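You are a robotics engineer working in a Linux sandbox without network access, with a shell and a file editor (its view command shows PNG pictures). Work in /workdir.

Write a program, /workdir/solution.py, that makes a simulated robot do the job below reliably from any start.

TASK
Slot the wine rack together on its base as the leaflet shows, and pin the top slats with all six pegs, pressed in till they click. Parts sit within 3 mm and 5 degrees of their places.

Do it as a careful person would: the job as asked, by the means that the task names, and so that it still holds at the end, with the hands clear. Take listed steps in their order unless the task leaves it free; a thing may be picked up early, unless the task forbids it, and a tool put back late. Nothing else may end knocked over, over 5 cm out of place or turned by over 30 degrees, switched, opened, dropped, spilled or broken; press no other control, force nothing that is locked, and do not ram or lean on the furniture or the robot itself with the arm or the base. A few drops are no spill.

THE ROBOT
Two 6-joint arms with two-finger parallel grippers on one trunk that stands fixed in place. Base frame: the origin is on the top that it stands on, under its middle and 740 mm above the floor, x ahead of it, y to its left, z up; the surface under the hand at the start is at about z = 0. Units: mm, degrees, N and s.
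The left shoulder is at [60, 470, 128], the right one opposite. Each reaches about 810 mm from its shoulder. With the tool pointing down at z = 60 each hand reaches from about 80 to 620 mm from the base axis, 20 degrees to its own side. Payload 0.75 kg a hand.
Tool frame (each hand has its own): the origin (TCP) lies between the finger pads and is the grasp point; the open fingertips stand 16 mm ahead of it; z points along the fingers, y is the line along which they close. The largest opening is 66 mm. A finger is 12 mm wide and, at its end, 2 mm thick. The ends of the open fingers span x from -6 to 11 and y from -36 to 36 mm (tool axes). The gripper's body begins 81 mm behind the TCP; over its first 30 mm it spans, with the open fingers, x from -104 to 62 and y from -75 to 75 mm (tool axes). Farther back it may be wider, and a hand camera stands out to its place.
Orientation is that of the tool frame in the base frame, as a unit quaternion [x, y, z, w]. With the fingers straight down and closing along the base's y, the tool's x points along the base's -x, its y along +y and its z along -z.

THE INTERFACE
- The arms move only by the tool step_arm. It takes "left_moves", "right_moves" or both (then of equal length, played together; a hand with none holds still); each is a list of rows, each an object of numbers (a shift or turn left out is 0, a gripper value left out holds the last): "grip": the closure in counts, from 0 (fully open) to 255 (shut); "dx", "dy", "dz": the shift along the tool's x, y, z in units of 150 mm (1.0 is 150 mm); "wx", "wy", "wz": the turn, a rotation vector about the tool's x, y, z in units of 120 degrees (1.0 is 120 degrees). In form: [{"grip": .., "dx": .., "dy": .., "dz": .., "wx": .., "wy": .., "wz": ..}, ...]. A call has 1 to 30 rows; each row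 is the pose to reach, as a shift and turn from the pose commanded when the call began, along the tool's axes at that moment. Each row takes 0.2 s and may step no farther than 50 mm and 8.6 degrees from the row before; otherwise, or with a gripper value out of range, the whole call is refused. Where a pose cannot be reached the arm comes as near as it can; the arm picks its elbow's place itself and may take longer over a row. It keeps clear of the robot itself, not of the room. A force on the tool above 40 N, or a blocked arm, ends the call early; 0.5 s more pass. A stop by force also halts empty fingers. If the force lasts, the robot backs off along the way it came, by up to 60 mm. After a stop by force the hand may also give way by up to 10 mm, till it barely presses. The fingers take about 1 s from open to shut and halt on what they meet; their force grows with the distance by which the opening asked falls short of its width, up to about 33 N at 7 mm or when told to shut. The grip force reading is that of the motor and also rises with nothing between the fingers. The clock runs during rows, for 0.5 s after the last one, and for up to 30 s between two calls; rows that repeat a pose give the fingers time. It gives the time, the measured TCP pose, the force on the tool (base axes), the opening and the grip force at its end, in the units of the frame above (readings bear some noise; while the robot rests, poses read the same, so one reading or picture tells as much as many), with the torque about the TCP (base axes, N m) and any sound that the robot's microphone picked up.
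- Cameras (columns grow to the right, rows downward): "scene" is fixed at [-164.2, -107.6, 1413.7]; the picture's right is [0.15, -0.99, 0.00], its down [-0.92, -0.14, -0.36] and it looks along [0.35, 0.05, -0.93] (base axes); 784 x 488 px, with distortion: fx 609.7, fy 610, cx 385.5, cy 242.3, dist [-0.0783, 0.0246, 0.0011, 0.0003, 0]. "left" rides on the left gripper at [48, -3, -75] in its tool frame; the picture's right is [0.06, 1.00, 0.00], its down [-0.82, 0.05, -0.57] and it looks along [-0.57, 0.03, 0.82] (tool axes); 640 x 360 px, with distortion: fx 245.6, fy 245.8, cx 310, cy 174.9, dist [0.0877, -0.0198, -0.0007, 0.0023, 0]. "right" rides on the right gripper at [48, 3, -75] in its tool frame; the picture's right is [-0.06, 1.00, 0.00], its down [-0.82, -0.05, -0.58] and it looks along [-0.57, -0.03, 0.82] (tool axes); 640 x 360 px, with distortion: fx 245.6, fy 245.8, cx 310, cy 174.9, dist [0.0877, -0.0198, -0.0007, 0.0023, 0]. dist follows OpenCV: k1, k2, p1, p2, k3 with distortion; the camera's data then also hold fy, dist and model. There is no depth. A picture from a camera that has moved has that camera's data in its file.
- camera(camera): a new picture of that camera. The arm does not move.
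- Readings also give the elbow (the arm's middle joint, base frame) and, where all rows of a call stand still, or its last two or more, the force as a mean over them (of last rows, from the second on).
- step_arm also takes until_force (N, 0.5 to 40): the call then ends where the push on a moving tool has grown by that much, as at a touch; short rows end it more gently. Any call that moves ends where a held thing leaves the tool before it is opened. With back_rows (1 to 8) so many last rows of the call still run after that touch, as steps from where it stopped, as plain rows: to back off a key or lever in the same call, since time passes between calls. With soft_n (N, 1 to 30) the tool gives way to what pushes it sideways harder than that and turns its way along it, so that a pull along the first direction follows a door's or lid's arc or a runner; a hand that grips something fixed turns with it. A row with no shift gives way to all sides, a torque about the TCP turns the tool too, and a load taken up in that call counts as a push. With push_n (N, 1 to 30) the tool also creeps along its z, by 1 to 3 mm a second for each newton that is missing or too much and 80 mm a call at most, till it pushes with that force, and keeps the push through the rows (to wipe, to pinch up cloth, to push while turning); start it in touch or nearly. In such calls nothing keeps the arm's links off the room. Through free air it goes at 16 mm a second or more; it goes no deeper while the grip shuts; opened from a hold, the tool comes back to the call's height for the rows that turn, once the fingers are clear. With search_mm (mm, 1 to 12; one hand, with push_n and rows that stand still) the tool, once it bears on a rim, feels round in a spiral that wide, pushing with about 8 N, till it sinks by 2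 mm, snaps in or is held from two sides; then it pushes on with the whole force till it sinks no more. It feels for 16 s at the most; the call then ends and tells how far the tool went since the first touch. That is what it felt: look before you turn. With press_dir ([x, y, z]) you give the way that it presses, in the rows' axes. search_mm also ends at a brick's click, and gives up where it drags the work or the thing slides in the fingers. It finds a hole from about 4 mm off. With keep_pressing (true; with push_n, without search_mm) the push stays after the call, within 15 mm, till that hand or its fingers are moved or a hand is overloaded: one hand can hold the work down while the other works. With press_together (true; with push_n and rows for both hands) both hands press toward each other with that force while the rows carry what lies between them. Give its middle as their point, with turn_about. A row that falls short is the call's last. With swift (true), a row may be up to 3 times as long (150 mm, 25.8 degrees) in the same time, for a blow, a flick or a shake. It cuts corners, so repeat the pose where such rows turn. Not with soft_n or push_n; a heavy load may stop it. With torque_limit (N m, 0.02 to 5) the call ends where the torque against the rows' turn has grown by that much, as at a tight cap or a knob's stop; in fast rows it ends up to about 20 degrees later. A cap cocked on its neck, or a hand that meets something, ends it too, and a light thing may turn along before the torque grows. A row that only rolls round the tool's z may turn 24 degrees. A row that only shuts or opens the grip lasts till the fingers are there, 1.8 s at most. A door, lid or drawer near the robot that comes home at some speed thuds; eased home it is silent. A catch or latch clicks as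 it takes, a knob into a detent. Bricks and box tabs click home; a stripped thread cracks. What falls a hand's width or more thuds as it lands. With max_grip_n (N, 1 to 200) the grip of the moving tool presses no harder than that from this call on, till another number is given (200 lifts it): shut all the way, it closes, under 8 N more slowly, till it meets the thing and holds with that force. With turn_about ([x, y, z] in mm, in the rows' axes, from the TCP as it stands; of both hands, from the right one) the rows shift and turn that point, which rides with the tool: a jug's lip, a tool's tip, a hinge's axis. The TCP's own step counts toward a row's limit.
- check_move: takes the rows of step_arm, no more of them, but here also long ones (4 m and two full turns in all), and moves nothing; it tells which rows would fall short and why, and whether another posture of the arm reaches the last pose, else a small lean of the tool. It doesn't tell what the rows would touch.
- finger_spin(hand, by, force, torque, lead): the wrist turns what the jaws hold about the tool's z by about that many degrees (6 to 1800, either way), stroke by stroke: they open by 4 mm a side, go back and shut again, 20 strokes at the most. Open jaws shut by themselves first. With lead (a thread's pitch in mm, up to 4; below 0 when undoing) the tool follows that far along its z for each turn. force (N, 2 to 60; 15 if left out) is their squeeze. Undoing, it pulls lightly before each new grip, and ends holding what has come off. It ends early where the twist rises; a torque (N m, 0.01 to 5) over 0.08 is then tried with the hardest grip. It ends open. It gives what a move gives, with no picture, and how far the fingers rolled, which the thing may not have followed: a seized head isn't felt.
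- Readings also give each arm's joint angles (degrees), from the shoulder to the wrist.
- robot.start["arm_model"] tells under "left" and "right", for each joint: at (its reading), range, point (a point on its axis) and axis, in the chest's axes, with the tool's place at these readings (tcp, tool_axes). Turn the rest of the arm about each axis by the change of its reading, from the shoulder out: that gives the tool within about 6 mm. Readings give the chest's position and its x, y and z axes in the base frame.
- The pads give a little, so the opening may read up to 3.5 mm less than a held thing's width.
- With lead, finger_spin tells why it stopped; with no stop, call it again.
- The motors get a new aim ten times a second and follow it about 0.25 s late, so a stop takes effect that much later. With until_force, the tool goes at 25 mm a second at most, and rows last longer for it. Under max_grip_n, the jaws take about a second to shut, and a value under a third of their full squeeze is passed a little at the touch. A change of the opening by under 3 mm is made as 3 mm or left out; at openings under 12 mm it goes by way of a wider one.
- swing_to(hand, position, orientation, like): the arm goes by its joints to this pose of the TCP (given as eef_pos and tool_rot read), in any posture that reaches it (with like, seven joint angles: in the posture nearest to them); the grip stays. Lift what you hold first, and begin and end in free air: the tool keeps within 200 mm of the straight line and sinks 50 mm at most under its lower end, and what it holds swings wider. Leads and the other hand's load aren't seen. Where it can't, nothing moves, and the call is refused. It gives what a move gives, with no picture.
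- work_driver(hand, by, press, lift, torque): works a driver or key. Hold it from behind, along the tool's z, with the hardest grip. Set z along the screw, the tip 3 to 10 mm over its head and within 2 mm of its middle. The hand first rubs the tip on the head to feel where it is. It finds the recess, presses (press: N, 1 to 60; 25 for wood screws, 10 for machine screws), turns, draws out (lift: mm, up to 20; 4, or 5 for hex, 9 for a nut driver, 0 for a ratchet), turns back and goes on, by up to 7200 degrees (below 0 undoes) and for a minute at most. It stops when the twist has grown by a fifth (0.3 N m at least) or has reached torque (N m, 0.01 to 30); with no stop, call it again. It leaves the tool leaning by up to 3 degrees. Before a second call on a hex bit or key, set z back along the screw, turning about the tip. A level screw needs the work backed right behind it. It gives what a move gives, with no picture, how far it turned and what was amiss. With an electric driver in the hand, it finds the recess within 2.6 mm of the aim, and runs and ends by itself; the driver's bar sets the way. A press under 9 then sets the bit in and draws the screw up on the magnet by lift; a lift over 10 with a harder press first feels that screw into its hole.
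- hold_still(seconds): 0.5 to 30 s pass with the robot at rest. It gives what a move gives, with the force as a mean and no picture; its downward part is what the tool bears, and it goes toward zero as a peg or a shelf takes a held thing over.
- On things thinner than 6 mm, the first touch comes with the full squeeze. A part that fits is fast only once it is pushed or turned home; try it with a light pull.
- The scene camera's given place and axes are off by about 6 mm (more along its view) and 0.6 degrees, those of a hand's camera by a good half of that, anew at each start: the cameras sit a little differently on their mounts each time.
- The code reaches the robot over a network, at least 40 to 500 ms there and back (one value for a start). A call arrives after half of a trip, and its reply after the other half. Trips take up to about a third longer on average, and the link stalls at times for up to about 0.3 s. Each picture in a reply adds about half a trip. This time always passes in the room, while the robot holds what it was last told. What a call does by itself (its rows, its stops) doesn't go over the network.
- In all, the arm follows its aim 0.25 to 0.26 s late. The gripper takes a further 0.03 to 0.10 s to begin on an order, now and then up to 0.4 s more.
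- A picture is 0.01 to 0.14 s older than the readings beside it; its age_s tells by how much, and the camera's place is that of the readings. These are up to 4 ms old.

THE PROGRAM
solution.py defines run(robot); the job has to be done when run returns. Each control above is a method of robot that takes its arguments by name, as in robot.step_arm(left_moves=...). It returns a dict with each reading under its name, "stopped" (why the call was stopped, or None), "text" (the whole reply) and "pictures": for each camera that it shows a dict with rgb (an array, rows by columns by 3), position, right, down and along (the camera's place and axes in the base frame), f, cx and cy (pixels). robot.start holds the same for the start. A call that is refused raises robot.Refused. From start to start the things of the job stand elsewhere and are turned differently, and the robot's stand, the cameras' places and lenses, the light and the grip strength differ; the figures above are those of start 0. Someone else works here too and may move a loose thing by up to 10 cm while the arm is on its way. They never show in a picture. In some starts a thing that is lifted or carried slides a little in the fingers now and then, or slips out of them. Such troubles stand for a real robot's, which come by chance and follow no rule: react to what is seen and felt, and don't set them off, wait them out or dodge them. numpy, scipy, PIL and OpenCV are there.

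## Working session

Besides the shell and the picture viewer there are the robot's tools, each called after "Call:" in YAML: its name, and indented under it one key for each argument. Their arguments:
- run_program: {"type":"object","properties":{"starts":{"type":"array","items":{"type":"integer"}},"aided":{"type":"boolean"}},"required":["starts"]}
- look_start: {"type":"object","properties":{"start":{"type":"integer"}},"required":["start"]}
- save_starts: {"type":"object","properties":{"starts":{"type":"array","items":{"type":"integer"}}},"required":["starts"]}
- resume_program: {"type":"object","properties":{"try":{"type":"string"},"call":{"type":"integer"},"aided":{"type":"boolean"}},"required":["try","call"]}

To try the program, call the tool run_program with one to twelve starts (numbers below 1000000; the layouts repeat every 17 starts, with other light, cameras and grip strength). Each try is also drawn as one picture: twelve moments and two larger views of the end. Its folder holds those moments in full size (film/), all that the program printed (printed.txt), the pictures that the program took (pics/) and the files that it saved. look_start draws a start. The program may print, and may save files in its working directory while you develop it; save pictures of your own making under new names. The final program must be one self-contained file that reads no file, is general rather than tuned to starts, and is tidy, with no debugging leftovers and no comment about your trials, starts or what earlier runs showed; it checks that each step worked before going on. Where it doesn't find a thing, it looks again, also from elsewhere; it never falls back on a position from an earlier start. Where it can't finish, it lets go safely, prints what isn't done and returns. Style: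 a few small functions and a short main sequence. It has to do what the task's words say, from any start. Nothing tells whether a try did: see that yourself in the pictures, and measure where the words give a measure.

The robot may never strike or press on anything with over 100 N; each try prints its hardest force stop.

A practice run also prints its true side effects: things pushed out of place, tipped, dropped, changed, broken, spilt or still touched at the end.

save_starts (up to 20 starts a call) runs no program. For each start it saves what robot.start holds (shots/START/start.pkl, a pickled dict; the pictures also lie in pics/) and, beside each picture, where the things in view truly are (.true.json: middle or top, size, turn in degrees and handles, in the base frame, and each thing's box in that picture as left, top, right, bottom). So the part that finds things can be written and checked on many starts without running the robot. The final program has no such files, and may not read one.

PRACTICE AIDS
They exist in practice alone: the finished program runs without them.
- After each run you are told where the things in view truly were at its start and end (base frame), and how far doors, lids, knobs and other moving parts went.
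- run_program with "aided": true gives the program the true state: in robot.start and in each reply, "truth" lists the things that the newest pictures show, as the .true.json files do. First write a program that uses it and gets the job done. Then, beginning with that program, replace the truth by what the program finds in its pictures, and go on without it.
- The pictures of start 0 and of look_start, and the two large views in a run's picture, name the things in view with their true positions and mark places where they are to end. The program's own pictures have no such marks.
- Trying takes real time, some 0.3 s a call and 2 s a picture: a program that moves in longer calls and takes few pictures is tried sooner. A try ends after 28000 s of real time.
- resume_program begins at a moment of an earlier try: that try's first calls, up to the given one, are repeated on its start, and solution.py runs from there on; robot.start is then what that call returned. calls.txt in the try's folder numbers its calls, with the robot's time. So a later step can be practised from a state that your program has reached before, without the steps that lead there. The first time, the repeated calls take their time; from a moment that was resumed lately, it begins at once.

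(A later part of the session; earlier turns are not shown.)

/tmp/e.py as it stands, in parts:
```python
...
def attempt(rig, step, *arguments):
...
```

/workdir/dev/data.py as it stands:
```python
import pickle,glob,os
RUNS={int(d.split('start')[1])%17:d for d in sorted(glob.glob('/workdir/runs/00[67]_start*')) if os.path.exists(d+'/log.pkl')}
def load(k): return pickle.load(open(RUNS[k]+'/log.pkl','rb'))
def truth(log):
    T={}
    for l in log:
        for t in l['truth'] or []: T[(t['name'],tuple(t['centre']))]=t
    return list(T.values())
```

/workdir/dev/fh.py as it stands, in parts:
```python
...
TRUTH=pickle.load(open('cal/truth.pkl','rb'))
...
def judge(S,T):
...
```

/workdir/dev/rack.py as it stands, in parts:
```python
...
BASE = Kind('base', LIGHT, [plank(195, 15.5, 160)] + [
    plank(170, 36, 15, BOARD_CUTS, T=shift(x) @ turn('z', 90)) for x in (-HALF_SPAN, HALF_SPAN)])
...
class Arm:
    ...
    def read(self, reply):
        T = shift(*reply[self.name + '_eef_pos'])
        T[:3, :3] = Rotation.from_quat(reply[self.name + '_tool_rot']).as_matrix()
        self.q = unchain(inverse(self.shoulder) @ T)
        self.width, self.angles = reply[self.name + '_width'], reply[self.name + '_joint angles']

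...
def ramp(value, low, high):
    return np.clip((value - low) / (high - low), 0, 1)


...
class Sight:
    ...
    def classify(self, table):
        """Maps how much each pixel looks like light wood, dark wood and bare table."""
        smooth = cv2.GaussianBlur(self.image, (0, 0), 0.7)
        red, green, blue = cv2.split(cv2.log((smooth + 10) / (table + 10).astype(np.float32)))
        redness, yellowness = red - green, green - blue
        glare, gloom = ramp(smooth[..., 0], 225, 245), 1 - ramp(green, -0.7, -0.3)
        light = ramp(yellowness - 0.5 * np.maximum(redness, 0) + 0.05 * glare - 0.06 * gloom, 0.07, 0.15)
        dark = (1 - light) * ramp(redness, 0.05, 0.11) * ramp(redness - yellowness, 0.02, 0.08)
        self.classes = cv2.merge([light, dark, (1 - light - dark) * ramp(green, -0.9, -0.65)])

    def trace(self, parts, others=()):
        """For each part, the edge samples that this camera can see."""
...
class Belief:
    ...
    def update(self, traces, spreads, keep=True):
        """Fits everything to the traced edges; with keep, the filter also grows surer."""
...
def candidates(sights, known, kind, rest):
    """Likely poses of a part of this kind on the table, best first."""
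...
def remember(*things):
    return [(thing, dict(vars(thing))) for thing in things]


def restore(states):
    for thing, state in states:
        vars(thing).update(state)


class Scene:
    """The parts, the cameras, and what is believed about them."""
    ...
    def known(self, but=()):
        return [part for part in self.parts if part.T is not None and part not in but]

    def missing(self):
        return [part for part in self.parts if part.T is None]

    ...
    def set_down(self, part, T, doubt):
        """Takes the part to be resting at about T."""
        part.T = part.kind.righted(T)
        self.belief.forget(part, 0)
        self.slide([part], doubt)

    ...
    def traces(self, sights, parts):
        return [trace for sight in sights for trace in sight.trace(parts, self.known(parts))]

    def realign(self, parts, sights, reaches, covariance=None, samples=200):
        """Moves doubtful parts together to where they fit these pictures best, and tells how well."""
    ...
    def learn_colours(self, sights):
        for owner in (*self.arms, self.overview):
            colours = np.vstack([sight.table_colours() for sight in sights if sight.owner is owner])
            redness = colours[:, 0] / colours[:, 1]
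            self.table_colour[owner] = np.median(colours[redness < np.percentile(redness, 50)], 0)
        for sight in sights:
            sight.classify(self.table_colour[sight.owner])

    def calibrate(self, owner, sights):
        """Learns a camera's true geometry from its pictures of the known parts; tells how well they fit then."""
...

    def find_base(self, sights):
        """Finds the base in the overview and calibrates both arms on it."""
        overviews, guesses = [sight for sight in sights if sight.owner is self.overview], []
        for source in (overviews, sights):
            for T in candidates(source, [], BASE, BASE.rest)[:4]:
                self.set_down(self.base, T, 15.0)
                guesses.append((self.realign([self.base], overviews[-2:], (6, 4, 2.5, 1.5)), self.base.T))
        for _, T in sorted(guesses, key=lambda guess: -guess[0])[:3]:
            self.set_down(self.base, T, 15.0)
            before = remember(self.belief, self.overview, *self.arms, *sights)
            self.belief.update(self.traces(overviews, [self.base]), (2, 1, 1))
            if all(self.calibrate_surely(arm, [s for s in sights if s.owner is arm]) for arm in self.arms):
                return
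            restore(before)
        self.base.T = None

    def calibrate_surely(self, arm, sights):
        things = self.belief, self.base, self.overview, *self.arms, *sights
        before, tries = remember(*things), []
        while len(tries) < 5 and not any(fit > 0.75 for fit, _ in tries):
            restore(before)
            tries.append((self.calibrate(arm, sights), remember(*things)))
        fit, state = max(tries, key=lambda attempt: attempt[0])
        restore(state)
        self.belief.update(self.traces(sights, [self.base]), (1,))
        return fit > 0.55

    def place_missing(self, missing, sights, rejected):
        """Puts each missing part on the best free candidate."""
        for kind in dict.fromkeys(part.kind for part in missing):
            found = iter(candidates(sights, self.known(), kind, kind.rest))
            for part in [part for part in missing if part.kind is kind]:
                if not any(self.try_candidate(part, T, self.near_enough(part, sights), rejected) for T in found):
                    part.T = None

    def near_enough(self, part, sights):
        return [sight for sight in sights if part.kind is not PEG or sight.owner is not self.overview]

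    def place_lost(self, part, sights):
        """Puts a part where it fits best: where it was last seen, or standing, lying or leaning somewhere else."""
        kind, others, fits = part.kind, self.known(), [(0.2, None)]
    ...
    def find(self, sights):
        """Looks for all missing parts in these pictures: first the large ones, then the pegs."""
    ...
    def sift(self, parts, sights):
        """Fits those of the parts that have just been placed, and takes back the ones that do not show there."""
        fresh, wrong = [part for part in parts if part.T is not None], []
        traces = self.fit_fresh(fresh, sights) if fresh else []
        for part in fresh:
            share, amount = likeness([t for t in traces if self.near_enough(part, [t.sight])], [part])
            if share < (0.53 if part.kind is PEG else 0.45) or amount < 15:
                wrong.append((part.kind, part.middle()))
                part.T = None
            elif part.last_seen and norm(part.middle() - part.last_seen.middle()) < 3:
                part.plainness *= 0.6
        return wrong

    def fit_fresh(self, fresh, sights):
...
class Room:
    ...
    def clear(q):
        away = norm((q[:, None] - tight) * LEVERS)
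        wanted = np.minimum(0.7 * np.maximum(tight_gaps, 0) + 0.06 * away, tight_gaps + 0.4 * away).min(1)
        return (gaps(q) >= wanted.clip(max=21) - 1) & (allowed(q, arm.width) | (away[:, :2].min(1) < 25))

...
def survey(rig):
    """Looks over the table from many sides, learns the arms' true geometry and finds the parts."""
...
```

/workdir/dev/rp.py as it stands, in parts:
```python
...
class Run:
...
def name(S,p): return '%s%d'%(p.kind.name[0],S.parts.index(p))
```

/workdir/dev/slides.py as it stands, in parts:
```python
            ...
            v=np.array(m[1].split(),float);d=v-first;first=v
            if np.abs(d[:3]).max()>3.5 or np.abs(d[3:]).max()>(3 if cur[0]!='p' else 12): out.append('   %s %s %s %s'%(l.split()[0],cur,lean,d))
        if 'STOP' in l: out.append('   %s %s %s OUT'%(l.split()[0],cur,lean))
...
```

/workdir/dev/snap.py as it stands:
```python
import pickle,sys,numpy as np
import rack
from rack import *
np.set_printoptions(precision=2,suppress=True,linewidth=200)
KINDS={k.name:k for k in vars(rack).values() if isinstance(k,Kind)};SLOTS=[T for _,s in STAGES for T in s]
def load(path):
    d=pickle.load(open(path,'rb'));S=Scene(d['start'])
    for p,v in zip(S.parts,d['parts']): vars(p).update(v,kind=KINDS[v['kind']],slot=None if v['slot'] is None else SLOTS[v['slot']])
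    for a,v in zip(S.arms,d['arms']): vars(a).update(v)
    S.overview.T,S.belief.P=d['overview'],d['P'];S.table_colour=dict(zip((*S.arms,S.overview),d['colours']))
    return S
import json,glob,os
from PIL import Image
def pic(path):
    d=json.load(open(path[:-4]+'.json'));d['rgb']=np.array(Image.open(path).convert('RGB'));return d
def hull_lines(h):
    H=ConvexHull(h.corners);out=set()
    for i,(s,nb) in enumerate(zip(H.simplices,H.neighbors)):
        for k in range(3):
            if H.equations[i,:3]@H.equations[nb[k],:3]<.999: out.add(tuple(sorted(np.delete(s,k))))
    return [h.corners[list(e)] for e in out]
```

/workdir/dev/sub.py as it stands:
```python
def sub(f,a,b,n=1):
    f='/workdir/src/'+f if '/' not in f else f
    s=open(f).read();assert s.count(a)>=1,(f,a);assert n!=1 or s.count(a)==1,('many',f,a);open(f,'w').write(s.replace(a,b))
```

```bash
cd /workdir/dev; cat t52.py; echo ------; cat t53.py; echo ------; cat fh.py; echo -----; cat rp.py
```

```text
from rp import *
R=Run('032_start81');st=pickle.load(open('/workdir/shots/81/start.pkl','rb'))
S=Scene(st);sights=R.sights(S,1,39);S.learn_colours(sights)
print({o.name:c for o,c in S.table_colour.items()},[(s.n,s.owner.name) for s in sights if s.owner is S.overview])
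ov=[s for s in sights if s.owner is S.overview]
for source in (ov,sights):
    for T in candidates(source,[],BASE,BASE.rest)[:4]:
        S.set_down(S.base,T,15.);f=S.realign([S.base],ov[-2:],(6,4,2.5,1.5));print(T[:2,3],untwist(T)[5],'->',untwist(S.base.T),round(f,2))
orig=Scene.calibrate
def cal(self,o,s):
    r=orig(self,o,s);print('  cal',o.name,round(r,2),o.offset,untwist(self.base.T));return r
Scene.calibrate=cal
S.find_base(sights);print(S.base.T)
ims=[np.hstack([np.uint8(np.clip(s.image,0,255))[...,::-1],np.uint8(s.classes[...,::-1]*255)]) for s in ov]
cv2.imwrite('/tmp/p.png',np.vstack(ims))
------
from rp import *
R=Run('032_start81');st=pickle.load(open('/workdir/shots/81/start.pkl','rb'))
S=Scene(st);sights=R.sights(S,1,39);S.learn_colours(sights)
ov=[s for s in sights if s.owner is S.overview]
T=candidates(ov,[],BASE,BASE.rest)[0];S.set_down(S.base,T,15.);S.realign([S.base],ov[-2:],(6,4,2.5,1.5));S.set_down(S.base,S.base.T,15.)
S.belief.update(S.traces(ov,[S.base]),(2,1,1))
print(S.calibrate_surely(S.arms[0],[s for s in sights if s.owner is S.arms[0]]))
r=[s for s in sights if s.owner is S.arms[1]]
print(S.calibrate_surely(S.arms[1],r),S.arms[1].offset)
tr=S.traces(r,[S.base])
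ims=[np.hstack([draw(s,tr,1),np.uint8(s.classes[...,::-1]*255)])[:280] for s in r]
ims=[cv2.resize(i,None,fx=.75,fy=.75,interpolation=cv2.INTER_AREA) for i in ims]
cv2.imwrite('/tmp/p.png',np.vstack([np.hstack(ims[i:i+2]) for i in range(0,len(ims),2)]))
------
"""Harness: surveys with cached calibration, and the truth of each layout."""
from rp import *
import data,d1
EXTRA={0:[(447,-483)],3:[(496,-407),(585,-183)],4:[(508,-82),(487,-10)],5:[(564,-237)],6:[(554,-156),(309,-487)],7:[(629,-197),(85,-234)],8:[(510,-222),(625,-184)],9:[(490,-316),(561,-26)],10:[(520,-61)],12:[(618,-13)],13:[(673,-172)],14:[(416,-9),(625,194)],15:[(585,-286),(434,-194)]}
if not os.path.exists('cal/truth.pkl'):
    pickle.dump({k:[(d1.NAMES[t['name']].name,t['centre'][:2],t['yaw']) for t in data.truth(data.load(k)) if t['name'] in d1.NAMES]+[('peg',list(p),0) for p in EXTRA.get(k,[])] for k in range(17)},open('cal/truth.pkl','wb'))
TRUTH=pickle.load(open('cal/truth.pkl','rb'))
NEW=[os.path.basename(d) for d in sorted(glob.glob('/workdir/runs/01[89]_start*')+glob.glob('/workdir/runs/0[2-9]?_start*')) if glob.glob(d+'/snap/00*.pkl')]
def get(key):
    """key: layout number of the old surveys, or a run's name"""
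    if isinstance(key,int): S,sights,_=d1.setup(key);k=key
    else: S,sights=Run(key).survey();k=int(key.split('start')[1])%17
    f='cal/%s.pkl'%key
    if not os.path.exists(f):
        S.find_base(sights)
        pickle.dump(([(a.offset,a.root,a.mount) for a in S.arms],S.overview.T,S.base.T,S.belief.P,S.belief.strayed,[s.wobble for s in sights]),open(f,'wb'))
    A,S.overview.T,S.base.T,P,st,W=pickle.load(open(f,'rb'));n=36+6+6
    S.belief.P[:n,:n]=P[:n,:n];S.belief.strayed[:n]=st[:n]
    for a,v in zip(S.arms,A): a.offset,a.root,a.mount=v
    for s,w in zip(sights,W): s.wobble=w;s.nudge(np.zeros(6))
    return S,sights,TRUTH[k]
def judge(S,T):
    d=[]
    for n,c,_ in T:
        ps=[p.middle()[:2]-c for p in S.known() if p.kind.name==n]
        d.append(min(ps,key=norm) if ps else np.array([999,999.]))
    m=np.median(d,0)
    missed=[(n[0],int(c[0]),int(c[1])) for (n,c,_),e in zip(T,d) if norm(e-m)>9]
    false=[(name(S,p),*p.middle()[:2].round().astype(int).tolist()) for p in S.known() if p.kind.name in [t[0] for t in T] and min(norm(p.middle()[:2]-m-c) for n,c,_ in T if n==p.kind.name)>9]
    return m,missed,false
def keys(args): return [int(a) if a.isdigit() else a for a in args] or list(range(17))+NEW
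def one(key):
    S,sights,T=get(key);t=time.process_time()
    S.find(sights);t=time.process_time()-t
    tr=S.traces(sights,S.known())
    for x in tr: x.equations(1)
    m,missed,false=judge(S,T)
    return '%s %.0fs %s missed %s false %s %s\n     %s'%(key,t,m,missed,false,[p.kind.name for p in (S.parts[1],S.parts[13]) if p.T is None],' '.join('%s%d'%(p.kind.name[0],100*agreement(tr,[p])[0]) for p in S.known()))
if __name__=='__main__':
    from multiprocessing import Pool
    with Pool(2,maxtasksperchild=1) as P:
        for r in P.imap(one,keys(sys.argv[1:])): print(r,flush=True)
-----
import os;os.environ['OMP_NUM_THREADS']=os.environ['OPENBLAS_NUM_THREADS']='1'
from snap import *
import time
np.set_printoptions(precision=1,suppress=True,linewidth=200)
class Run:
    def __init__(s,name):
        s.dir='/workdir/runs/'+name
        cams=[int(l.split()[0]) for l in open(s.dir+'/calls.txt') if l.split()[-1]=='camera']
        files=sorted((f for f in glob.glob(s.dir+'/pics/*.png') if '/000_' not in f),key=lambda f:int(f.split('/')[-1].split('_')[0]))
        s.pics=dict(zip(cams[-len(files):],files));s.data=pickle.load(open(s.dir+'/data.pkl','rb'));s.snaps=sorted(glob.glob(s.dir+'/snap/*.pkl'))
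    def scene(s,call): return load([f for f in s.snaps if int(f[-8:-4])<=call or f==s.snaps[0]][-1])
    def pose(s,S,call):
        r=[r for r in s.data if r['n']<=call]
        if r:
            for a,v in zip(S.arms,r[-1]['arms']): a.q,a.width=v['q'],v['w']
    def sights(s,S,a,b):
        own={o.name:o for o in (*S.arms,S.overview)};out=[]
        for n,f in s.pics.items():
            if a<=n<=b:
                s.pose(S,n);out.append(Sight(own[f[:-4].split('_')[-1]],pic(f),S.arms));out[-1].n=n
                if S.table_colour: out[-1].classify(S.table_colour[out[-1].owner])
        return out
    def survey(s):
        S=Scene(pickle.load(open(s.snaps[0],'rb'))['start']);sights=s.sights(S,1,39);S.learn_colours(sights);return S,sights
def draw(s,traces,k=2):
    im=np.clip(s.image,0,255).astype(np.uint8)[...,::-1];im=cv2.resize(im,None,fx=k,fy=k,interpolation=cv2.INTER_CUBIC)
    for t in traces:
        if t.sight is s and t.part.T is not None:
            t.place();e,c=t.match(1)
            for u,a,b in zip(t.at,e,c): cv2.circle(im,tuple(np.round(u*k+(k-1)/2).astype(int)),1,(0,255,0) if abs(a)<1 and b>.15 else (255,0,0),-1)
    return im
def crops(sights,point,traces=(),r=30,k=4,cols=6,classes=True):
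    ims=[]
    for s in sights:
        u=s.project(np.array(point,float))
        if s.shows(u) and apply(inverse(s.T),np.array(point,float))[2]>20:
            def cut(im,k): return cv2.getRectSubPix(im,(2*r*k,2*r*k),tuple(u*k))
            a=cut(draw(s,traces,k),k);cv2.putText(a,'%s %s'%(s.owner.name,getattr(s,'n','')),(3,12),0,.45,(0,255,255))
            if classes: a=np.vstack([a,cut(cv2.resize(np.uint8(s.classes[...,::-1]*255),None,fx=k,fy=k),k)[r*k//2:-r*k//2]])
            ims.append(a)
    while len(ims)%cols: ims.append(ims[0]*0)
    cv2.imwrite('/tmp/p.png',np.vstack([np.hstack(ims[i:i+cols]) for i in range(0,len(ims),cols)]))
def name(S,p): return '%s%d'%(p.kind.name[0],S.parts.index(p))
```

```bash
cd /workdir/dev; cat hooks.py; cat footer.py; cat ../build.py; ls ../runs ../shots
```

```text
"""Development logging round the real program."""
import os,sys,time,pickle,json,traceback,copyreg
import numpy as np,cv2
np.set_printoptions(precision=1,suppress=True,linewidth=200)
def install(G):
    cfg=json.load(open('/workdir/dev/cfg.json'))
    st=dict(calls=0,clock=0,looks=0,rig=None);f=[None];data=[]
    def log(*a):
        if f[0] is None: f[0]=open('log.txt','a')
        print('[%d %.0fs]'%(st['calls'],st['clock']),*a,file=f[0],flush=True)
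    G['log']=log;G['ST']=st
    Rig,Scene=G['Rig'],G['Scene'];inverse,untwist,agreement,apply=G['inverse'],G['untwist'],G['agreement'],G['apply']
    def name(p): return '%s%d'%(p.kind.name[0],st['rig'].scene.parts.index(p))
    def wrap(owner,key,before=None,after=None):
        d=owner if isinstance(owner,dict) else None
        orig=d[key] if d else getattr(owner,key)
        def w(*a,**k):
            m=before(*a,**k) if before else None
            r=orig(*a,**k)
            if after: after(r,m,*a,**k)
            return r
        if d: d[key]=w
        else: setattr(owner,key,w)
    class Proxy:
        def __init__(s,robot): s.r=robot;s.start=robot.start;s.Refused=robot.Refused
        def __getattr__(s,n):
            def w(**k):
                try: r=getattr(s.r,n)(**k)
                except s.Refused as e: log('REFUSED',n,e);raise
                st['calls']+=1
                if 'clock' in r: st['clock']=r['clock']
                if r.get('stopped'): log('STOP',r['stopped'],r['text'][:400])
                extra=[l for l in r.get('text','').split('\n') if any(w in l.lower() for w in ('click','thud','sound','short','crack','heard','left the'))]
                if extra: log('TEXT',extra)
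                if r.get('truth'): st['truth']=r['truth']
                return r
            return w
    def after_call(r,m,rig,control,**k):
        data.append(dict(n=st['calls'],control=control,moved=[a for a in k if 'moves' in a],arms=[dict(q=a.q,c=a.command,strain=a.ways,bias=a.bias,w=a.width,load=a.load and a.load.kind.name,F=r[a.name+'_force'],M=r[a.name+'_torque']) for a in rig.arms]))
    wrap(Rig,'call',None,after_call)
    def after_straight(r,m,rig,arm,T,pace=.2,free=True):
        P=arm.pose();log('  straight',arm.name[0],'d',T[:3,3]-m[:3,3],'err',P[:3,3]-T[:3,3],untwist(inverse(T)@P)[3:],'F',np.array(r[arm.name+'_force']),'' if free else 'CONTACT')
    wrap(Rig,'straight',lambda rig,arm,*a,**k:arm.pose(),after_straight)
    wrap(Rig,'travel',None,lambda r,m,rig,arm,q:log('  travel',arm.name[0],arm.pose()[:3,3],'err',arm.pose()[:3,3]-arm.frames(q)[5][:3,3]))
    wrap(Rig,'open_to',None,lambda r,m,rig,arm,w:log('  grip',arm.name[0],w,'->',arm.width))
    def draw(s,traces):
        im=np.clip(s.image,0,255).astype(np.uint8)[...,::-1];im=cv2.resize(im,None,fx=2,fy=2,interpolation=cv2.INTER_CUBIC)
        for t in traces:
            if t.sight is s and t.part.T is not None:
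                t.place();e,c=t.match(1)
                for u,a,b in zip(t.at,e,c): cv2.circle(im,tuple(np.round(u*2+.5).astype(int)),1,(0,255,0) if abs(a)<1 and b>.15 else (255,0,0),-1)
        return im
    def before_look(rig,*o,**k): return {p:p.T for p in rig.scene.known()},[a.grip for a in rig.arms]
    def after_look(tr,m,rig,*o,**k):
        S=rig.scene;out=[]
        for p,T in m[0].items():
            sh,am=agreement(tr,[p])
            if p.T is None: out.append('%s LOST(%.2f/%d)'%(name(p),sh,am));continue
            d=p.middle()-apply(T,p.kind.middle)
            if np.abs(d).max()>.8 or (sh<.5 and am>25) or any(a.load is p for a in rig.arms): out.append('%s %s %.2f/%d'%(name(p),d,sh,am))
        for a,g in zip(rig.arms,m[1]):
            if a.load and a.load.T is not None: out.append('inhand %s'%untwist(a.grip@st['plan'].tool))
        p=st.get('plan')
        if p and p.slot is not None and p.part.T is not None:
            ft=apply(inverse(G['fitted_slot'](S,p.part.kind,p.slot))@p.part.T,G['FEET'][p.part.kind]);ft=ft[np.argsort(ft[:,0])]-G['FEET'][p.part.kind]
            if np.abs(ft).max()<50: out.append('feet %s'%ft.ravel())
        sights=list(dict.fromkeys(t.sight for t in tr))
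        log('  look',' '.join('%s:%.2f'%(s.owner.name[0],agreement([t for t in tr if t.sight is s])[0]) for s in sights),'|',' ; '.join(out))
        os.makedirs('ov',exist_ok=True)
        if cfg.get('overlays',True):
            for s in sights: cv2.imwrite('ov/%04d_%s.jpg'%(st['calls'],s.owner.name),draw(s,tr),[cv2.IMWRITE_JPEG_QUALITY,85])
    wrap(Rig,'look',before_look,after_look)
    wrap(Rig,'watch',None,lambda r,m,rig,arm,*a,**k:log('  watch',arm.name[0],arm.pose()[:3,3],'NONE' if r is None else ''))
    wrap(Scene,'chase',lambda S,p,s:log('  chase',name(p)))
    wrap(Scene,'find',lambda S,s:[p for p in S.parts if p.T is None],lambda r,m,S,s:log('find',' '.join('%s%s'%(name(p),'?' if p.T is None else p.middle()[:2].round().astype(int)) for p in m)))
    KINDS={k.name:k for k in G.values() if isinstance(k,G['Kind'])};SLOTS=[T for _,s in G['STAGES'] for T in s]
    def snapshot(rig):
        S=rig.scene;os.makedirs('snap',exist_ok=True)
        plain=lambda o:{k:v for k,v in vars(o).items() if isinstance(v,(np.ndarray,float,int,bool,str,type(None)))}
        pickle.dump(dict(parts=[dict(plain(p),seen=p.last_seen and p.last_seen.T,kind=p.kind.name,slot=None if p.slot is None else [k for k,T in enumerate(SLOTS) if T is p.slot][0]) for p in S.parts],
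            arms=[plain(a) for a in S.arms],overview=S.overview.T,P=S.belief.P,colours=[S.table_colour[o] for o in (*S.arms,S.overview)],start=st['start']),open('snap/%04d.pkl'%st['calls'],'wb'))
    def reload(path,robot):
        d=pickle.load(open(path,'rb'));st['start']=robot.start=d['start'];rig=Rig(robot);S=rig.scene
        for p,v in zip(S.parts,d['parts']): vars(p).update(v,kind=KINDS[v['kind']],slot=None if v['slot'] is None else SLOTS[v['slot']])
        for k in cfg.get('lost',[]): S.parts[k].seen=G['shift'](300,0,200)
        for p in S.parts:
            if getattr(p,'seen',None) is not None: p.last_seen=G['Part'](p.kind);p.last_seen.T=p.seen
        for a,v in zip(S.arms,d['arms']): vars(a).update(v)
        S.overview.T,S.belief.P=d['overview'],d['P'];S.table_colour=dict(zip((*S.arms,S.overview),d['colours']));st['calls']=int(path[-8:-4])
        return rig
    G['reload_snapshot']=reload
    def before_carry(rig,p):
        st['plan']=p;snapshot(rig)
        log('CARRY',p.arm.name,name(p.part),p.part.middle(),'->',apply(p.goal,p.part.kind.middle),'relay' if p.slot is None else 'slot','cost %.1f'%p.cost,'lean %.0f/%.0f'%tuple(np.degrees(np.arccos(-(T@p.tool)[2,2])) for T in (p.part.T,p.goal)),'at',p.tool[:3,3],'cpu %.0f'%time.process_time())
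        if cfg.get('stop_at')==p.part.kind.name and p.slot is not None: raise KeyboardInterrupt
    def after_carry(r,m,rig,p):
        st['plan']=None;st['n']=st.get('n',0)+1
        if st['n']>=cfg.get('carries',999): snapshot(rig);raise KeyboardInterrupt
    wrap(G,'carry_out',before_carry,after_carry)
    wrap(G,'press',lambda rig,p:(snapshot(rig),log('PRESS',name(p))),lambda r,m,rig,p:log('  pressed',p.home))
    wrap(Rig,'bear_down',None,lambda r,m,rig,arm,T,F,side=0:log('  bear',arm.name[0],F,'err',arm.pose()[:3,3]-T[:3,3],'F',np.array(r[arm.name+'_force']),'lean %.0f'%np.degrees(np.arccos(-T[2,2]))))
    if cfg.get('presspics'): wrap(Rig,'bear_down',None,lambda r,m,rig,arm,T,F,side=0:(rig.scene.belief.loosen([p for p in rig.scene.rack() if p.kind.name=='peg' and not p.home],[1,1,4,0,0,0],T*0+np.eye(4)),rig.look(rig.scene.other(arm))))
    def after_attempt(r,m,rig,*a):
        if len(rig.scene.known())<len(rig.scene.parts):
            snapshot(rig);log('MISSING',[name(p) for p in rig.scene.parts if p.T is None]);st['miss']=st.get('miss',0)+1
            if st['miss']>=cfg.get('misses',3): raise KeyboardInterrupt
    wrap(G,'find_missing',None,after_attempt)
    wrap(G,'inspect',None,lambda r,m,rig:log('INSPECT',' '.join('%s%s'%(name(p),G['misfit'](rig.scene,p,p.slot)) for p in rig.scene.rack()[1:])))
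    wrap(G,'recover',lambda rig:log('RECOVER'))
    wrap(Rig,'wiggle',None,lambda r,m,rig,arm,T:log('  wiggle err',arm.pose()[:3,3]-T[:3,3]))
    def before_bring(rig,arm,tool):
        todo=st.setdefault('drops',list(cfg.get('drop',[])))
        rnd=np.random.default_rng(int(abs(arm.q[0]*1000)))
        if arm.load.kind.name in todo and st['plan'] and st['plan'].slot is not None and not arm.load.failed_holds and rnd.random()<cfg.get('dropp',1):
            todo.remove(arm.load.kind.name)
            S=rig.scene;way=G['route'](arm,arm.solve(G['shift'](0,0,30 if arm.load.kind.name=='peg' else 55)@tool),S.room(arm,S.solids(),S.other(arm).q),G['Room']([(G['OVER_RACK'],S.base.T)]) if arm.load.kind.name=='peg' else None)
            way=np.vstack([G['between'](a,b) for a,b in zip(way,way[1:])]);way=way[:2+int(rnd.uniform(*cfg.get('dropat',(0,.6)))*len(way))]
            rig.glide({arm:way[1:]});log('DROP at',arm.load.middle());w=arm.width
            rig.open_to(arm,min(w+12,66));rig.open_to(arm,0);G['check_hold'](arm)
    wrap(G,'bring',before_bring)
    wrap(G,'plan_push',None,lambda r,m,S,p:(snapshot(st['rig']),log('PUSH',name(p),p.middle(),r[0].name,r[1][:3,3],r[2][:3,3],'->',apply(r[3],p.kind.middle))))
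    def prn(*a,**k): log('PRINT',*a);print('[%d]'%st['calls'],*[str(x)[:110] for x in a])
    G['print']=prn
    main=G['run']
    def run(robot):
        robot=Proxy(robot)
        if cfg.get('resume'):
            rig=reload(cfg['resume'],robot);G['Rig']=lambda r:rig;st['rig']=rig
            G['survey']=lambda rig:rig.pictures(*rig.arms)
        else:
            st['start']={k:v for k,v in robot.start.items() if k!='pictures'};st['start']['pictures']={c:{k:v for k,v in p.items() if k!='rgb'} for c,p in robot.start['pictures'].items()}
            wrap(Rig,'__init__',lambda rig,r:st.update(rig=rig))
        try:
            if cfg.get('script'): exec(open(cfg['script']).read(),dict(G,rig=st['rig'],robot=robot,snapshot=snapshot))
            else: main(robot)
        except KeyboardInterrupt: pass
        except Exception: log(traceback.format_exc());print(traceback.format_exc()[-500:])
        finally:
            pickle.dump(data,open('data.pkl','wb'));print('calls',st['calls'],'clock',st['clock'],'cpu %.0f'%time.process_time())
            if st['rig'] and st['rig'].scene.table_colour:
                S=st['rig'].scene;print('home',' '.join(name(p) for p in S.parts if p.home))
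    return run


import sys; sys.path.insert(0,'/workdir/dev')
import hooks
run=hooks.install(globals())
import glob,sys
src=''.join(open(f).read() for f in sorted(glob.glob('/workdir/src/[a-y]_*.py'))).rstrip()+'\n'
open('/workdir/dev/rack.py','w').write(src)
if len(sys.argv)>1:
    extra=''.join(open(f).read() for f in sys.argv[1:] if f!='final')
    open('/workdir/solution.py','w').write(src+extra)
../runs:
002_start1
003_start0
004_start0
004_start1
004_start11
004_start15
004_start6
004_start9
005_start0
005_start9
006_start0
006_start10
006_start2
006_start3
006_start4
006_start5
006_start7
006_start8
007_start18
007_start21
007_start23
007_start24
007_start26
007_start27
007_start28
007_start29
007_start30
007_start31
007_start32
007_start33
008_start1
008_start2
009_start2
010_start2
011_start2
012_start2
013_start1
013_start2
013_start3
013_start4
014_start1
015_start1
016_start1
017_start1
018_start34
018_start36
018_start37
018_start38
018_start39
018_start40
018_start41
018_start42
018_start43
018_start44
018_start45
018_start46
019_start1
019_start2
020_start37
021_start37
022_start47
022_start48
022_start49
022_start50
022_start52
022_start53
022_start55
022_start56
022_start57
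022_start58
022_start59
022_start60
023_start52
024_start47
025_start57
026_start57
027_start0
027_start1
027_start10
027_start11
027_start2
027_start3
027_start4
027_start5
027_start6
027_start7
027_start8
027_start9
028_start61
028_start62
028_start63
028_start64
028_start65
028_start66
028_start67
028_start73
028_start74
028_start75
028_start76
028_start77
029_start66
030_start66
031_start66
032_start78
032_start79
032_start80
032_start81
032_start82
032_start83
032_start84
032_start85
032_start86
032_start87
032_start88
032_start89

../shots:
0
1
10
11
12
13
14
15
16
2
3
4
5
6
7
8
81
9
```

```bash
cd /workdir/dev; time python3 t53.py
```

```text
True
False [-2.4 -1.6 -0.2  5.7  1.8 -1.3]
real	0m4.227s
user	0m4.017s
sys	0m0.165s
```

View /tmp/p.png

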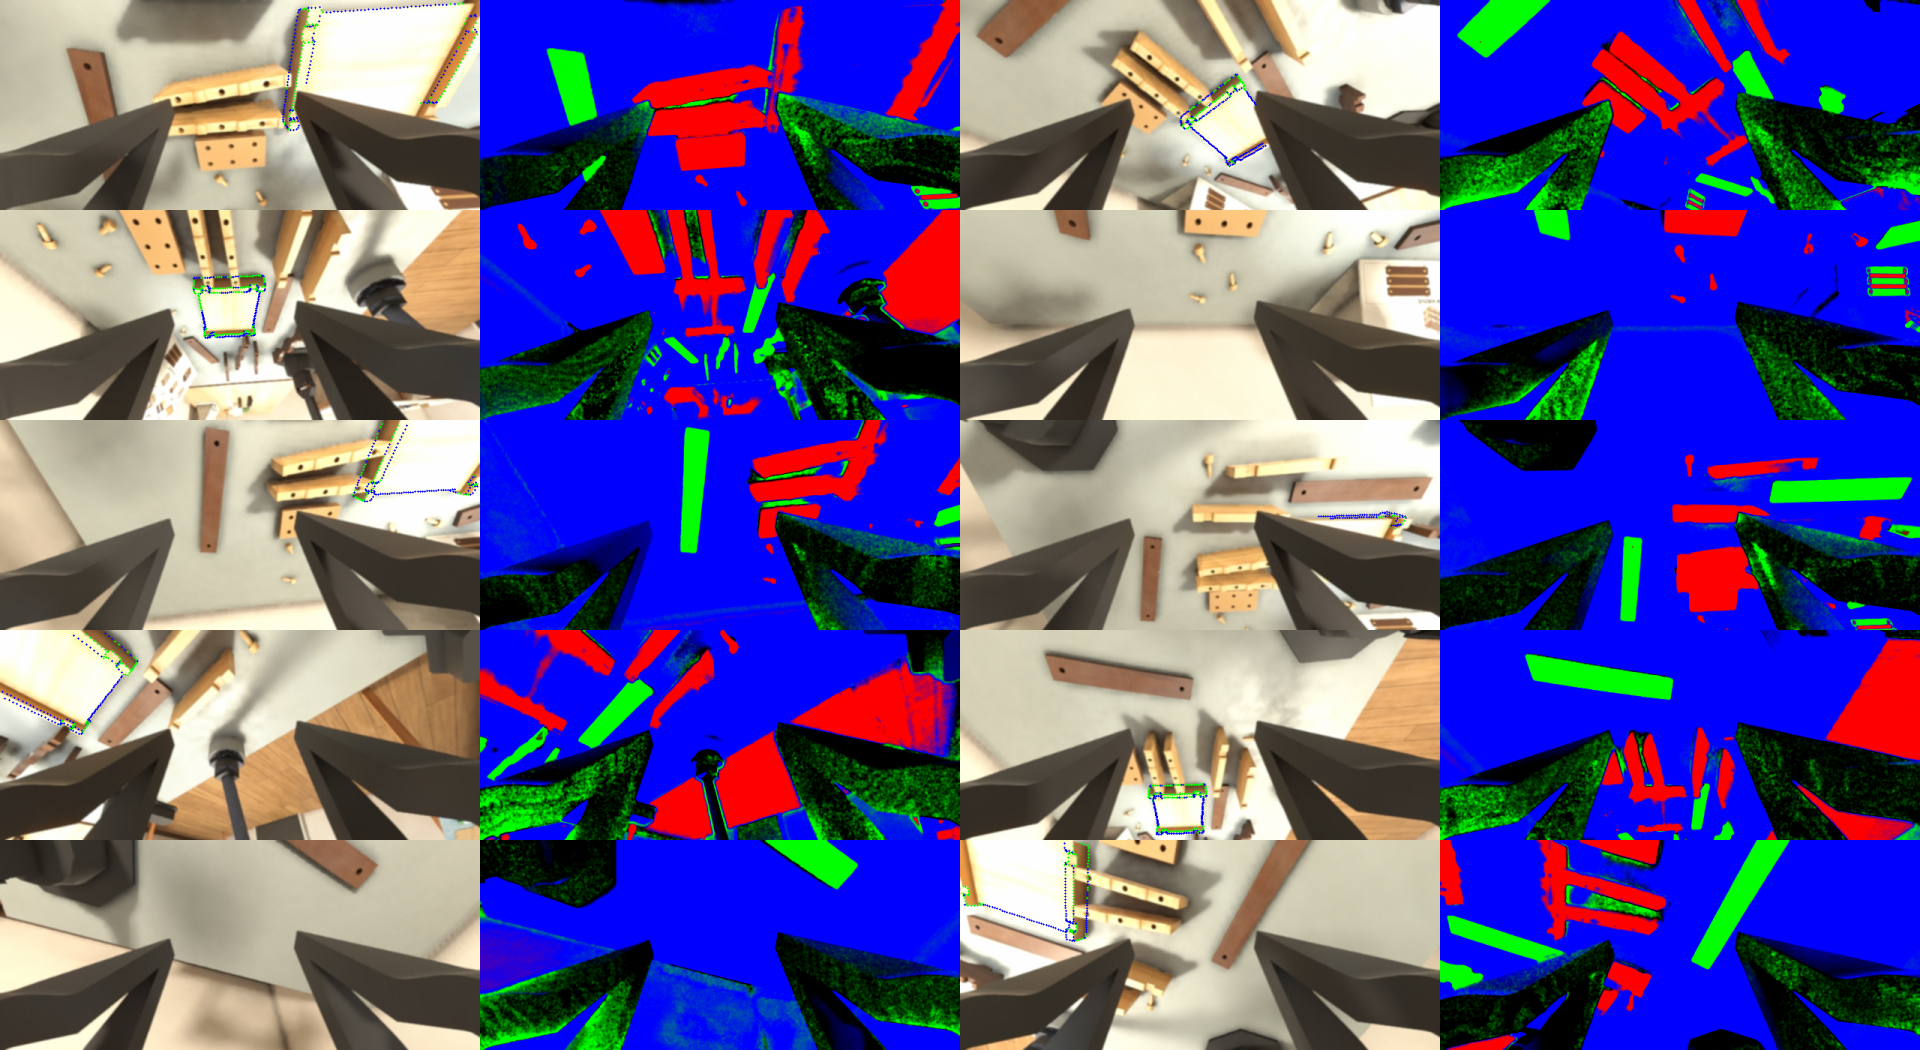

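```bash
cd /workdir; ./e <<'E'
from sub import sub
sub('d_vision.py','''        self.classes = cv2.merge([light, dark, (1 - light - dark) * ramp(green, -0.9, -0.65)])
''','''        rest, burnt = 1 - light - dark, 0.5 * ramp(smooth[..., 1], 245, 253)  # burnt out, it may be wood or table
        self.classes = cv2.merge([light + rest * burnt, dark, rest * (1 - burnt) * ramp(green, -0.9, -0.65)])
''')
sub('e_find.py','''            if all(self.calibrate_surely(arm, [s for s in sights if s.owner is arm]) for arm in self.arms):
                return
            restore(before)
        self.base.T = None

    def calibrate_surely(self, arm, sights):
        things = self.belief, self.base, self.overview, *self.arms, *sights
        before, tries = remember(*things), []
        while len(tries) < 5 and not any(fit > 0.75 for fit, _ in tries):
            restore(before)
            tries.append((self.calibrate(arm, sights), remember(*things)))
        fit, state = max(tries, key=lambda attempt: attempt[0])
        restore(state)
        self.belief.update(self.traces(sights, [self.base]), (1,))
        return fit > 0.55
''','''            if self.calibrate_arms(sights):
                return
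            restore(before)
        self.base.T = None

    def calibrate_arms(self, sights):
        """If the base shows too poorly to one arm, the parts that the other cameras find have to serve as well."""
        failed = [arm for arm in self.arms if not self.calibrate_surely(arm, sights)]
        if len(failed) == 1:
            self.find([sight for sight in sights if sight.owner not in failed])
            failed = [arm for arm in failed if not self.calibrate_surely(arm, sights)]
            for part in self.parts[1:]:
                part.T = None
        return not failed

    def calibrate_surely(self, arm, sights):
        sights = [sight for sight in sights if sight.owner is arm]
        things = self.belief, self.overview, *self.known(), *self.arms, *sights
        before, tries = remember(*things), []
        while len(tries) < 5 and not any(fit > 0.75 for fit, _ in tries):
            restore(before)
            tries.append((self.calibrate(arm, sights), remember(*things)))
        fit, state = max(tries, key=lambda attempt: attempt[0])
        restore(state if fit > 0.55 else before)
        if fit > 0.55:
            self.belief.update(self.traces(sights, [self.base]), (1,))
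        return fit > 0.55
''')
E
cat > dev/t54.py <<'E'
from rp import *
import rack,fh
R=Run('032_start81');st=pickle.load(open('/workdir/shots/81/start.pkl','rb'))
orig=Scene.calibrate
def cal(self,o,s):
    r=orig(self,o,s);print('  cal',o.name,round(r,2),getattr(o,'offset',''),len(self.known()));return r
Scene.calibrate=cal
if len(sys.argv)>1:
    o2=Scene.calibrate_surely
    Scene.calibrate_surely=lambda self,arm,s: o2(self,arm,s) if arm.name!=sys.argv[1] or len(self.known())>1 else False
for rep in range(2):
    S=Scene(st);sights=R.sights(S,1,39);S.learn_colours(sights)
    t=time.time();S.find_base(sights);print(S.base.T is not None,time.time()-t)
    S.find(sights);print(fh.judge(S,fh.TRUTH[81%17]),[a.offset for a in S.arms])
E
cd dev; python3 t54.py; python3 t54.py right
```

```text
  cal left 0.84 [ 1.1  0.6 -0.8 -2.4 -0.3  1.4] 1
  cal right 0.47 [-3.  -2.5 -0.1  6.4  1.8 -1.7] 1
  cal right 0.42 [-3.1 -1.2 -1.2  6.4  2.4 -1.6] 1
  cal right 0.45 [-3.  -2.7  0.   6.4  1.8 -1.8] 1
  cal right 0.48 [-2.8 -2.6 -0.2  6.3  1.8 -1.6] 1
  cal right 0.49 [-2.9 -2.6 -0.1  6.4  1.8 -1.7] 1
  cal right 0.74 [-1.8  0.1 -0.6  6.   1.6 -1.2] 18
  cal right 0.75 [-1.8  0.1 -0.6  6.   1.6 -1.2] 18
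  cal right 0.74 [-1.8  0.1 -0.6  6.   1.6 -1.2] 18
  cal right 0.74 [-1.8  0.1 -0.6  6.   1.6 -1.2] 18
  cal right 0.74 [-1.8  0.2 -0.7  6.   1.7 -1.2] 18
True 31.17396068572998
(array([ 7.2, -0. ]), [], []) [array([ 1. ,  0.3, -0.2, -2.5, -0.6,  1.5]), array([-1.8,  0.2, -0.6,  6. ,  1.7, -1.1])]
  cal left 0.84 [ 1.   0.7 -0.8 -2.4 -0.3  1.4] 1
  cal right 0.48 [-2.9 -1.4 -0.8  6.4  2.  -1.5] 1
  cal right 0.48 [-2.8 -2.7 -0.3  6.2  2.  -1.5] 1
  cal right 0.47 [-2.8 -2.6 -0.4  6.   2.1 -1.4] 1
  cal right 0.47 [-2.9 -1.3 -0.7  6.4  2.  -1.5] 1
  cal right 0.59 [-2.2  0.4 -1.   6.   1.8 -1. ] 1
True 4.622827053070068
(array([2.4, 1.2]), [], []) [array([ 0.7,  0.2, -0.2, -2.5, -0.6,  1.5]), array([-2.1,  0.1, -0.6,  6. ,  1.6, -1.1])]
  cal left 0.84 [ 1.1  0.6 -0.8 -2.4 -0.3  1.4] 1
  cal right 0.74 [-1.8  0.1 -0.6  6.   1.6 -1.2] 19
  cal right 0.74 [-1.8  0.1 -0.6  6.   1.6 -1.2] 19
  cal right 0.75 [-1.8  0.1 -0.6  6.   1.6 -1.2] 19
  cal right 0.74 [-1.8  0.1 -0.6  6.   1.6 -1.2] 19
  cal right 0.75 [-1.8  0.1 -0.6  6.   1.6 -1.2] 19
True 27.89558982849121
(array([ 7.1, -0.1]), [], []) [array([ 1. ,  0.3, -0.2, -2.5, -0.6,  1.5]), array([-1.8,  0.2, -0.6,  6. ,  1.7, -1.1])]
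  cal left 0.84 [ 1.   0.7 -0.8 -2.4 -0.3  1.4] 1
  cal right 0.75 [-1.8  0.1 -0.6  6.   1.6 -1.1] 19
  cal right 0.75 [-1.8  0.1 -0.6  6.   1.6 -1.1] 19
  cal right 0.75 [-1.8  0.1 -0.6  6.   1.6 -1.2] 19
  cal right 0.74 [-1.8  0.2 -0.6  6.   1.6 -1.2] 19
  cal right 0.75 [-1.8  0.1 -0.6  6.   1.6 -1.2] 19
True 28.349678993225098
(array([ 6.7, -0.3]), [], []) [array([ 1. ,  0.3, -0.2, -2.5, -0.6,  1.5]), array([-1.8,  0.1, -0.6,  6. ,  1.6, -1.1])]
```

```bash
cd /workdir; python3 - <<'E'
import re
p='src/e_find.py';s=open(p).read()
a=s.index('    def find_base(self, sights):');b=s.index('    def place_missing(')
s=s[:a]+'''    def find_base(self, sights):
        """Places the base by the overview alone."""
        overviews, guesses = [sight for sight in sights if sight.owner is self.overview], [(0, None)]
        for source in (overviews, sights):
            for T in candidates(source, [], BASE, BASE.rest)[:4]:
                self.set_down(self.base, T, 15.0)
                guesses.append((self.realign([self.base], overviews[-2:], (6, 4, 2.5, 1.5)), self.base.T))
        self.base.T = max(guesses, key=lambda guess: guess[0])[1]
        if self.base.T is not None:
            self.set_down(self.base, self.base.T, 15.0)
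            self.belief.update(self.traces(overviews, [self.base]), (2, 1, 1))

    def calibrate_arms(self, sights):
        """Calibrates both arms on the base or, where that shows too poorly, on all that the other cameras find."""
        self.find_base(sights)
        weak = [arm for arm in self.arms if not self.calibrate_surely(arm, sights, 0.7)]
        if weak:
            self.forget_parts()
            self.find([sight for sight in sights if sight.owner not in weak])
            weak = [arm for arm in weak if not self.calibrate_surely(arm, sights, 0.55)]
            self.forget_parts()
        return not weak

    def forget_parts(self):
        for part in self.parts:
            part.T = None

    def calibrate_surely(self, arm, sights, least):
        sights = [sight for sight in sights if sight.owner is arm]
        things = self.belief, self.overview, *self.known(), *self.arms, *sights
        before, tries = remember(*things), []
        while len(tries) < 5 and not any(fit > least + 0.05 for fit, _ in tries):
            tries.append((self.calibrate(arm, sights), remember(*things)))
            restore(before)
        fit, state = max(tries, key=lambda attempt: attempt[0])
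        if fit > least:
            restore(state)
            self.belief.update(self.traces(sights, self.known()), (1,))
        return fit > least

'''+s[b:]
s=s.replace('''        return [trace for sight in sights for trace in sight.trace(parts, self.known(parts))]''','''        return [trace for sight in sights if parts for trace in sight.trace(parts, self.known(parts))]''')
s=s.replace('''        traces = self.fit_fresh(fresh, sights) if fresh else []''','''        traces = self.fit_fresh(fresh, sights) if fresh else []''')
open(p,'w').write(s)
E
./e <<'E'
E
sed -i 's/S.find_base(sights)/S.calibrate_arms(sights)/' dev/fh.py
cat > dev/t54.py <<'E'
"""survey path on saved surveys; argv[1]: none|both|left|right = arms forced weak"""
from rp import *
import rack,fh,d1
force=sys.argv[1]
orig=Scene.calibrate;LOG=[]
def cal(self,o,s):
    r=orig(self,o,s);LOG.append('%s%.2f/%d'%(o.name[0],r,len(self.known())));return r
Scene.calibrate=cal
o2=Scene.calibrate_surely
Scene.calibrate_surely=lambda self,arm,s,least: False if force in (arm.name,'both') and least>.6 else o2(self,arm,s,least)
def one(key):
    LOG.clear();k=int(key.split('start')[1])
    if k==81:
        S=Scene(pickle.load(open('/workdir/shots/81/start.pkl','rb')));sights=Run(key).sights(S,1,39);S.learn_colours(sights)
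    else: S,sights=Run(key).survey()
    t=time.process_time();ok=S.calibrate_arms(sights)
    if len(sys.argv)>2 and sys.argv[2]=='q': return '%s %s %s'%(key,ok,' '.join(LOG))
    S.find(sights)
    return '%s %s %.0fs %s %s %s'%(key,ok,time.process_time()-t,' '.join(LOG),fh.judge(S,fh.TRUTH[k%17]),[name(S,p) for p in S.missing()])
from multiprocessing import Pool
keys=[k for k in fh.NEW+['032_start81'] if len(sys.argv)<4 or k.startswith(tuple(sys.argv[3:]))]
with Pool(2,maxtasksperchild=1) as P:
    for r in P.imap(one,keys): print(r,flush=True)
E
cd dev; time python3 t54.py none q
```

```text
018_start34 True l0.88/1 r0.83/1
018_start36 True l0.83/1 r0.62/1 r0.60/1 r0.58/1 r0.62/1 r0.63/1 r0.78/20
018_start37 True l0.82/1 r0.87/1
018_start38 True l0.84/1 r0.82/1
018_start39 True l0.78/1 r0.71/1 r0.80/1
018_start40 True l0.92/1 r0.89/1
018_start41 True l0.83/1 r0.78/1
018_start42 True l0.69/1 l0.79/1 r0.74/1 r0.62/1 r0.74/1 r0.74/1 r0.64/1
018_start43 True l0.78/1 r0.75/1 r0.75/1
018_start44 True l0.88/1 r0.83/1
018_start45 True l0.89/1 r0.67/1 r0.67/1 r0.66/1 r0.66/1 r0.67/1 r0.74/20
018_start46 True l0.89/1 r0.79/1multiprocessing.pool.RemoteTraceback: 
"""
Traceback (most recent call last):
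  File "/workdir/dev/t54.py", line 15, in one
    else: S,sights=Run(key).survey()
                   ~~~~~~~~~~~~~~~^^
  File "/workdir/dev/rp.py", line 24, in survey
    S=Scene(pickle.load(open(s.snaps[0],'rb'))['start']);sights=s.sights(S,1,39);S.learn_colours(sights);return S,sights
                                                                                 ~~~~~~~~~~~~~~~^^^^^^^^
  File "/workdir/dev/rack.py", line 849, in learn_colours
    colours = np.vstack([sight.table_colours() for sight in sights if sight.owner is owner])
ValueError: need at least one array to concatenate
"""

The above exception was the direct cause of the following exception:

Traceback (most recent call last):
  File "/workdir/dev/t54.py", line 23, in <module>
    for r in P.imap(one,keys): print(r,flush=True)
             ~~~~~~^^^^^^^^^^
ValueError: need at least one array to concatenate

real	0m42.281s
user	1m21.249s
sys	0m1.071s
```

```bash
cd /workdir/dev; time python3 t54.py none q 022 027 028 032; time python3 t54.py both f 032
```

```text
022_start47 True l0.86/1 r0.75/1 r0.75/1 r0.75/1 r0.75/1 r0.75/1
022_start48 True l0.75/1 r0.72/1 r0.78/1
022_start49 True l0.79/1 r0.81/1
022_start50 True l0.82/1 r0.82/1
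022_start52 True l0.86/1 r0.70/1 r0.65/1 r0.70/1 r0.70/1 r0.70/1
022_start53 True l0.88/1 r0.66/1 r0.67/1 r0.67/1 r0.67/1 r0.67/1 r0.79/20
022_start55 True l0.84/1 r0.84/1
022_start56 True l0.71/1 l0.71/1 l0.71/1 l0.71/1 l0.71/1 r0.77/1
022_start57 True l0.93/1 r0.86/1
022_start58 True l0.88/1 r0.77/1
022_start59 True l0.88/1 r0.86/1
022_start60 True l0.88/1 r0.71/1 r0.71/1 r0.63/1 r0.71/1 r0.71/1
027_start0 True l0.89/1 r0.81/1
027_start1 True l0.90/1 r0.80/1
027_start10 True l0.69/1 l0.74/1 l0.83/1 r0.80/1
027_start11 True l0.91/1 r0.73/1 r0.73/1 r0.73/1 r0.73/1 r0.73/1
027_start2 True l0.86/1 r0.61/1 r0.61/1 r0.61/1 r0.61/1 r0.61/1 r0.76/20
027_start3 True l0.81/1 r0.85/1
027_start4 True l0.85/1 r0.79/1
027_start5 True l0.74/1 l0.74/1 l0.74/1 l0.74/1 l0.74/1 r0.65/1 r0.77/1
027_start6 True l0.91/1 r0.83/1
027_start7 True l0.87/1 r0.78/1
027_start8 True l0.88/1 r0.82/1
027_start9 True l0.91/1 r0.73/1 r0.73/1 r0.73/1 r0.74/1 r0.73/1
028_start61 True l0.88/1 r0.77/1
028_start62 True l0.89/1 r0.78/1
028_start63 True l0.88/1 r0.81/1
028_start64 True l0.89/1 r0.79/1
028_start65 True l0.90/1 r0.68/1 r0.73/1 r0.73/1 r0.70/1 r0.70/1
028_start66 True l0.77/1 r0.69/1 r0.58/1 r0.68/1 r0.70/1 r0.57/1
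028_start67 True l0.86/1 r0.82/1
028_start73 True l0.78/1 r0.78/1
028_start74 True l0.92/1 r0.82/1
028_start75 True l0.89/1 r0.75/1 r0.75/1 r0.75/1
028_start76 True l0.71/1 l0.70/1 l0.72/1 l0.58/1 l0.69/1 r0.83/1
028_start77 True l0.89/1 r0.71/1 r0.71/1 r0.66/1 r0.65/1 r0.71/1
032_start78 True l0.87/1 r0.70/1 r0.70/1 r0.70/1 r0.70/1 r0.70/1
032_start79 True l0.82/1 r0.73/1 r0.73/1 r0.74/1 r0.74/1 r0.73/1
032_start80 True l0.86/1 r0.77/1
032_start82 True l0.72/1 l0.72/1 l0.72/1 l0.72/1 l0.72/1 r0.71/1 r0.61/1 r0.69/1 r0.67/1 r0.71/1
032_start83 True l0.85/1 r0.82/1
032_start84 True l0.89/1 r0.85/1
032_start85 True l0.86/1 r0.82/1
032_start86 True l0.88/1 r0.71/1 r0.64/1 r0.71/1 r0.60/1 r0.64/1
032_start87 True l0.85/1 r0.66/1 r0.66/1 r0.66/1 r0.66/1 r0.66/1 r0.77/20
032_start88 True l0.83/1 r0.86/1
032_start89 True l0.84/1 r0.84/1
032_start81 True l0.84/1 r0.47/1 r0.42/1 r0.45/1 r0.48/1 r0.49/1 r0.74/18
032_start78 True 35s l0.86/11 r0.76/11 (array([ 5. , -7.9]), [], []) []
032_start79 False 60s l0.74/12 r0.49/12 r0.49/12 r0.49/12 r0.48/12 r0.49/12 (array([ 2.2, -1.4]), [('d', 348, -170), ('d', 412, -184), ('p', 552, -21)], []) ['d2', 'd4', 'p18']
032_start80 True 31s l0.84/13 r0.73/13 (array([ -5.79573604, -13.23396799]), [], []) []
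032_start82 True 26s l0.78/14 r0.80/14 (array([2.91205235, 2.52084106]), [], []) []
032_start83 True 33s l0.83/12 r0.84/12 (array([-16.37160063,  -7.17770591]), [], []) []
032_start84 True 33s l0.79/11 r0.84/11 (array([ 3.79683339, -0.44432389]), [], []) []
032_start85 True 38s l0.83/7 r0.64/7 (array([-3.51902794, 10.30145354]), [], []) []
032_start86 True 37s l0.80/12 r0.62/12 (array([-11.97999038, -21.25401532]), [('p', 610, 6)], []) []
032_start87 True 33s l0.75/10 r0.70/10 (array([0.64504449, 2.5205928 ]), [], []) []
032_start88 True 38s l0.86/8 r0.85/8 (array([ 5.25414827, -0.38849422]), [('p', 496, -407)], [('p14', 491, -406)]) []
032_start89 True 39s l0.82/10 r0.84/10 (array([ 3.04928017, -8.44390959]), [], []) []
032_start81 True 36s l0.79/11 r0.64/11 (array([16.44332243,  0.82507485]), [], []) []
real	2m0.327s
user	3m43.244s
sys	0m3.397s

real	3m54.290s
user	7m24.193s
sys	0m1.206s
```

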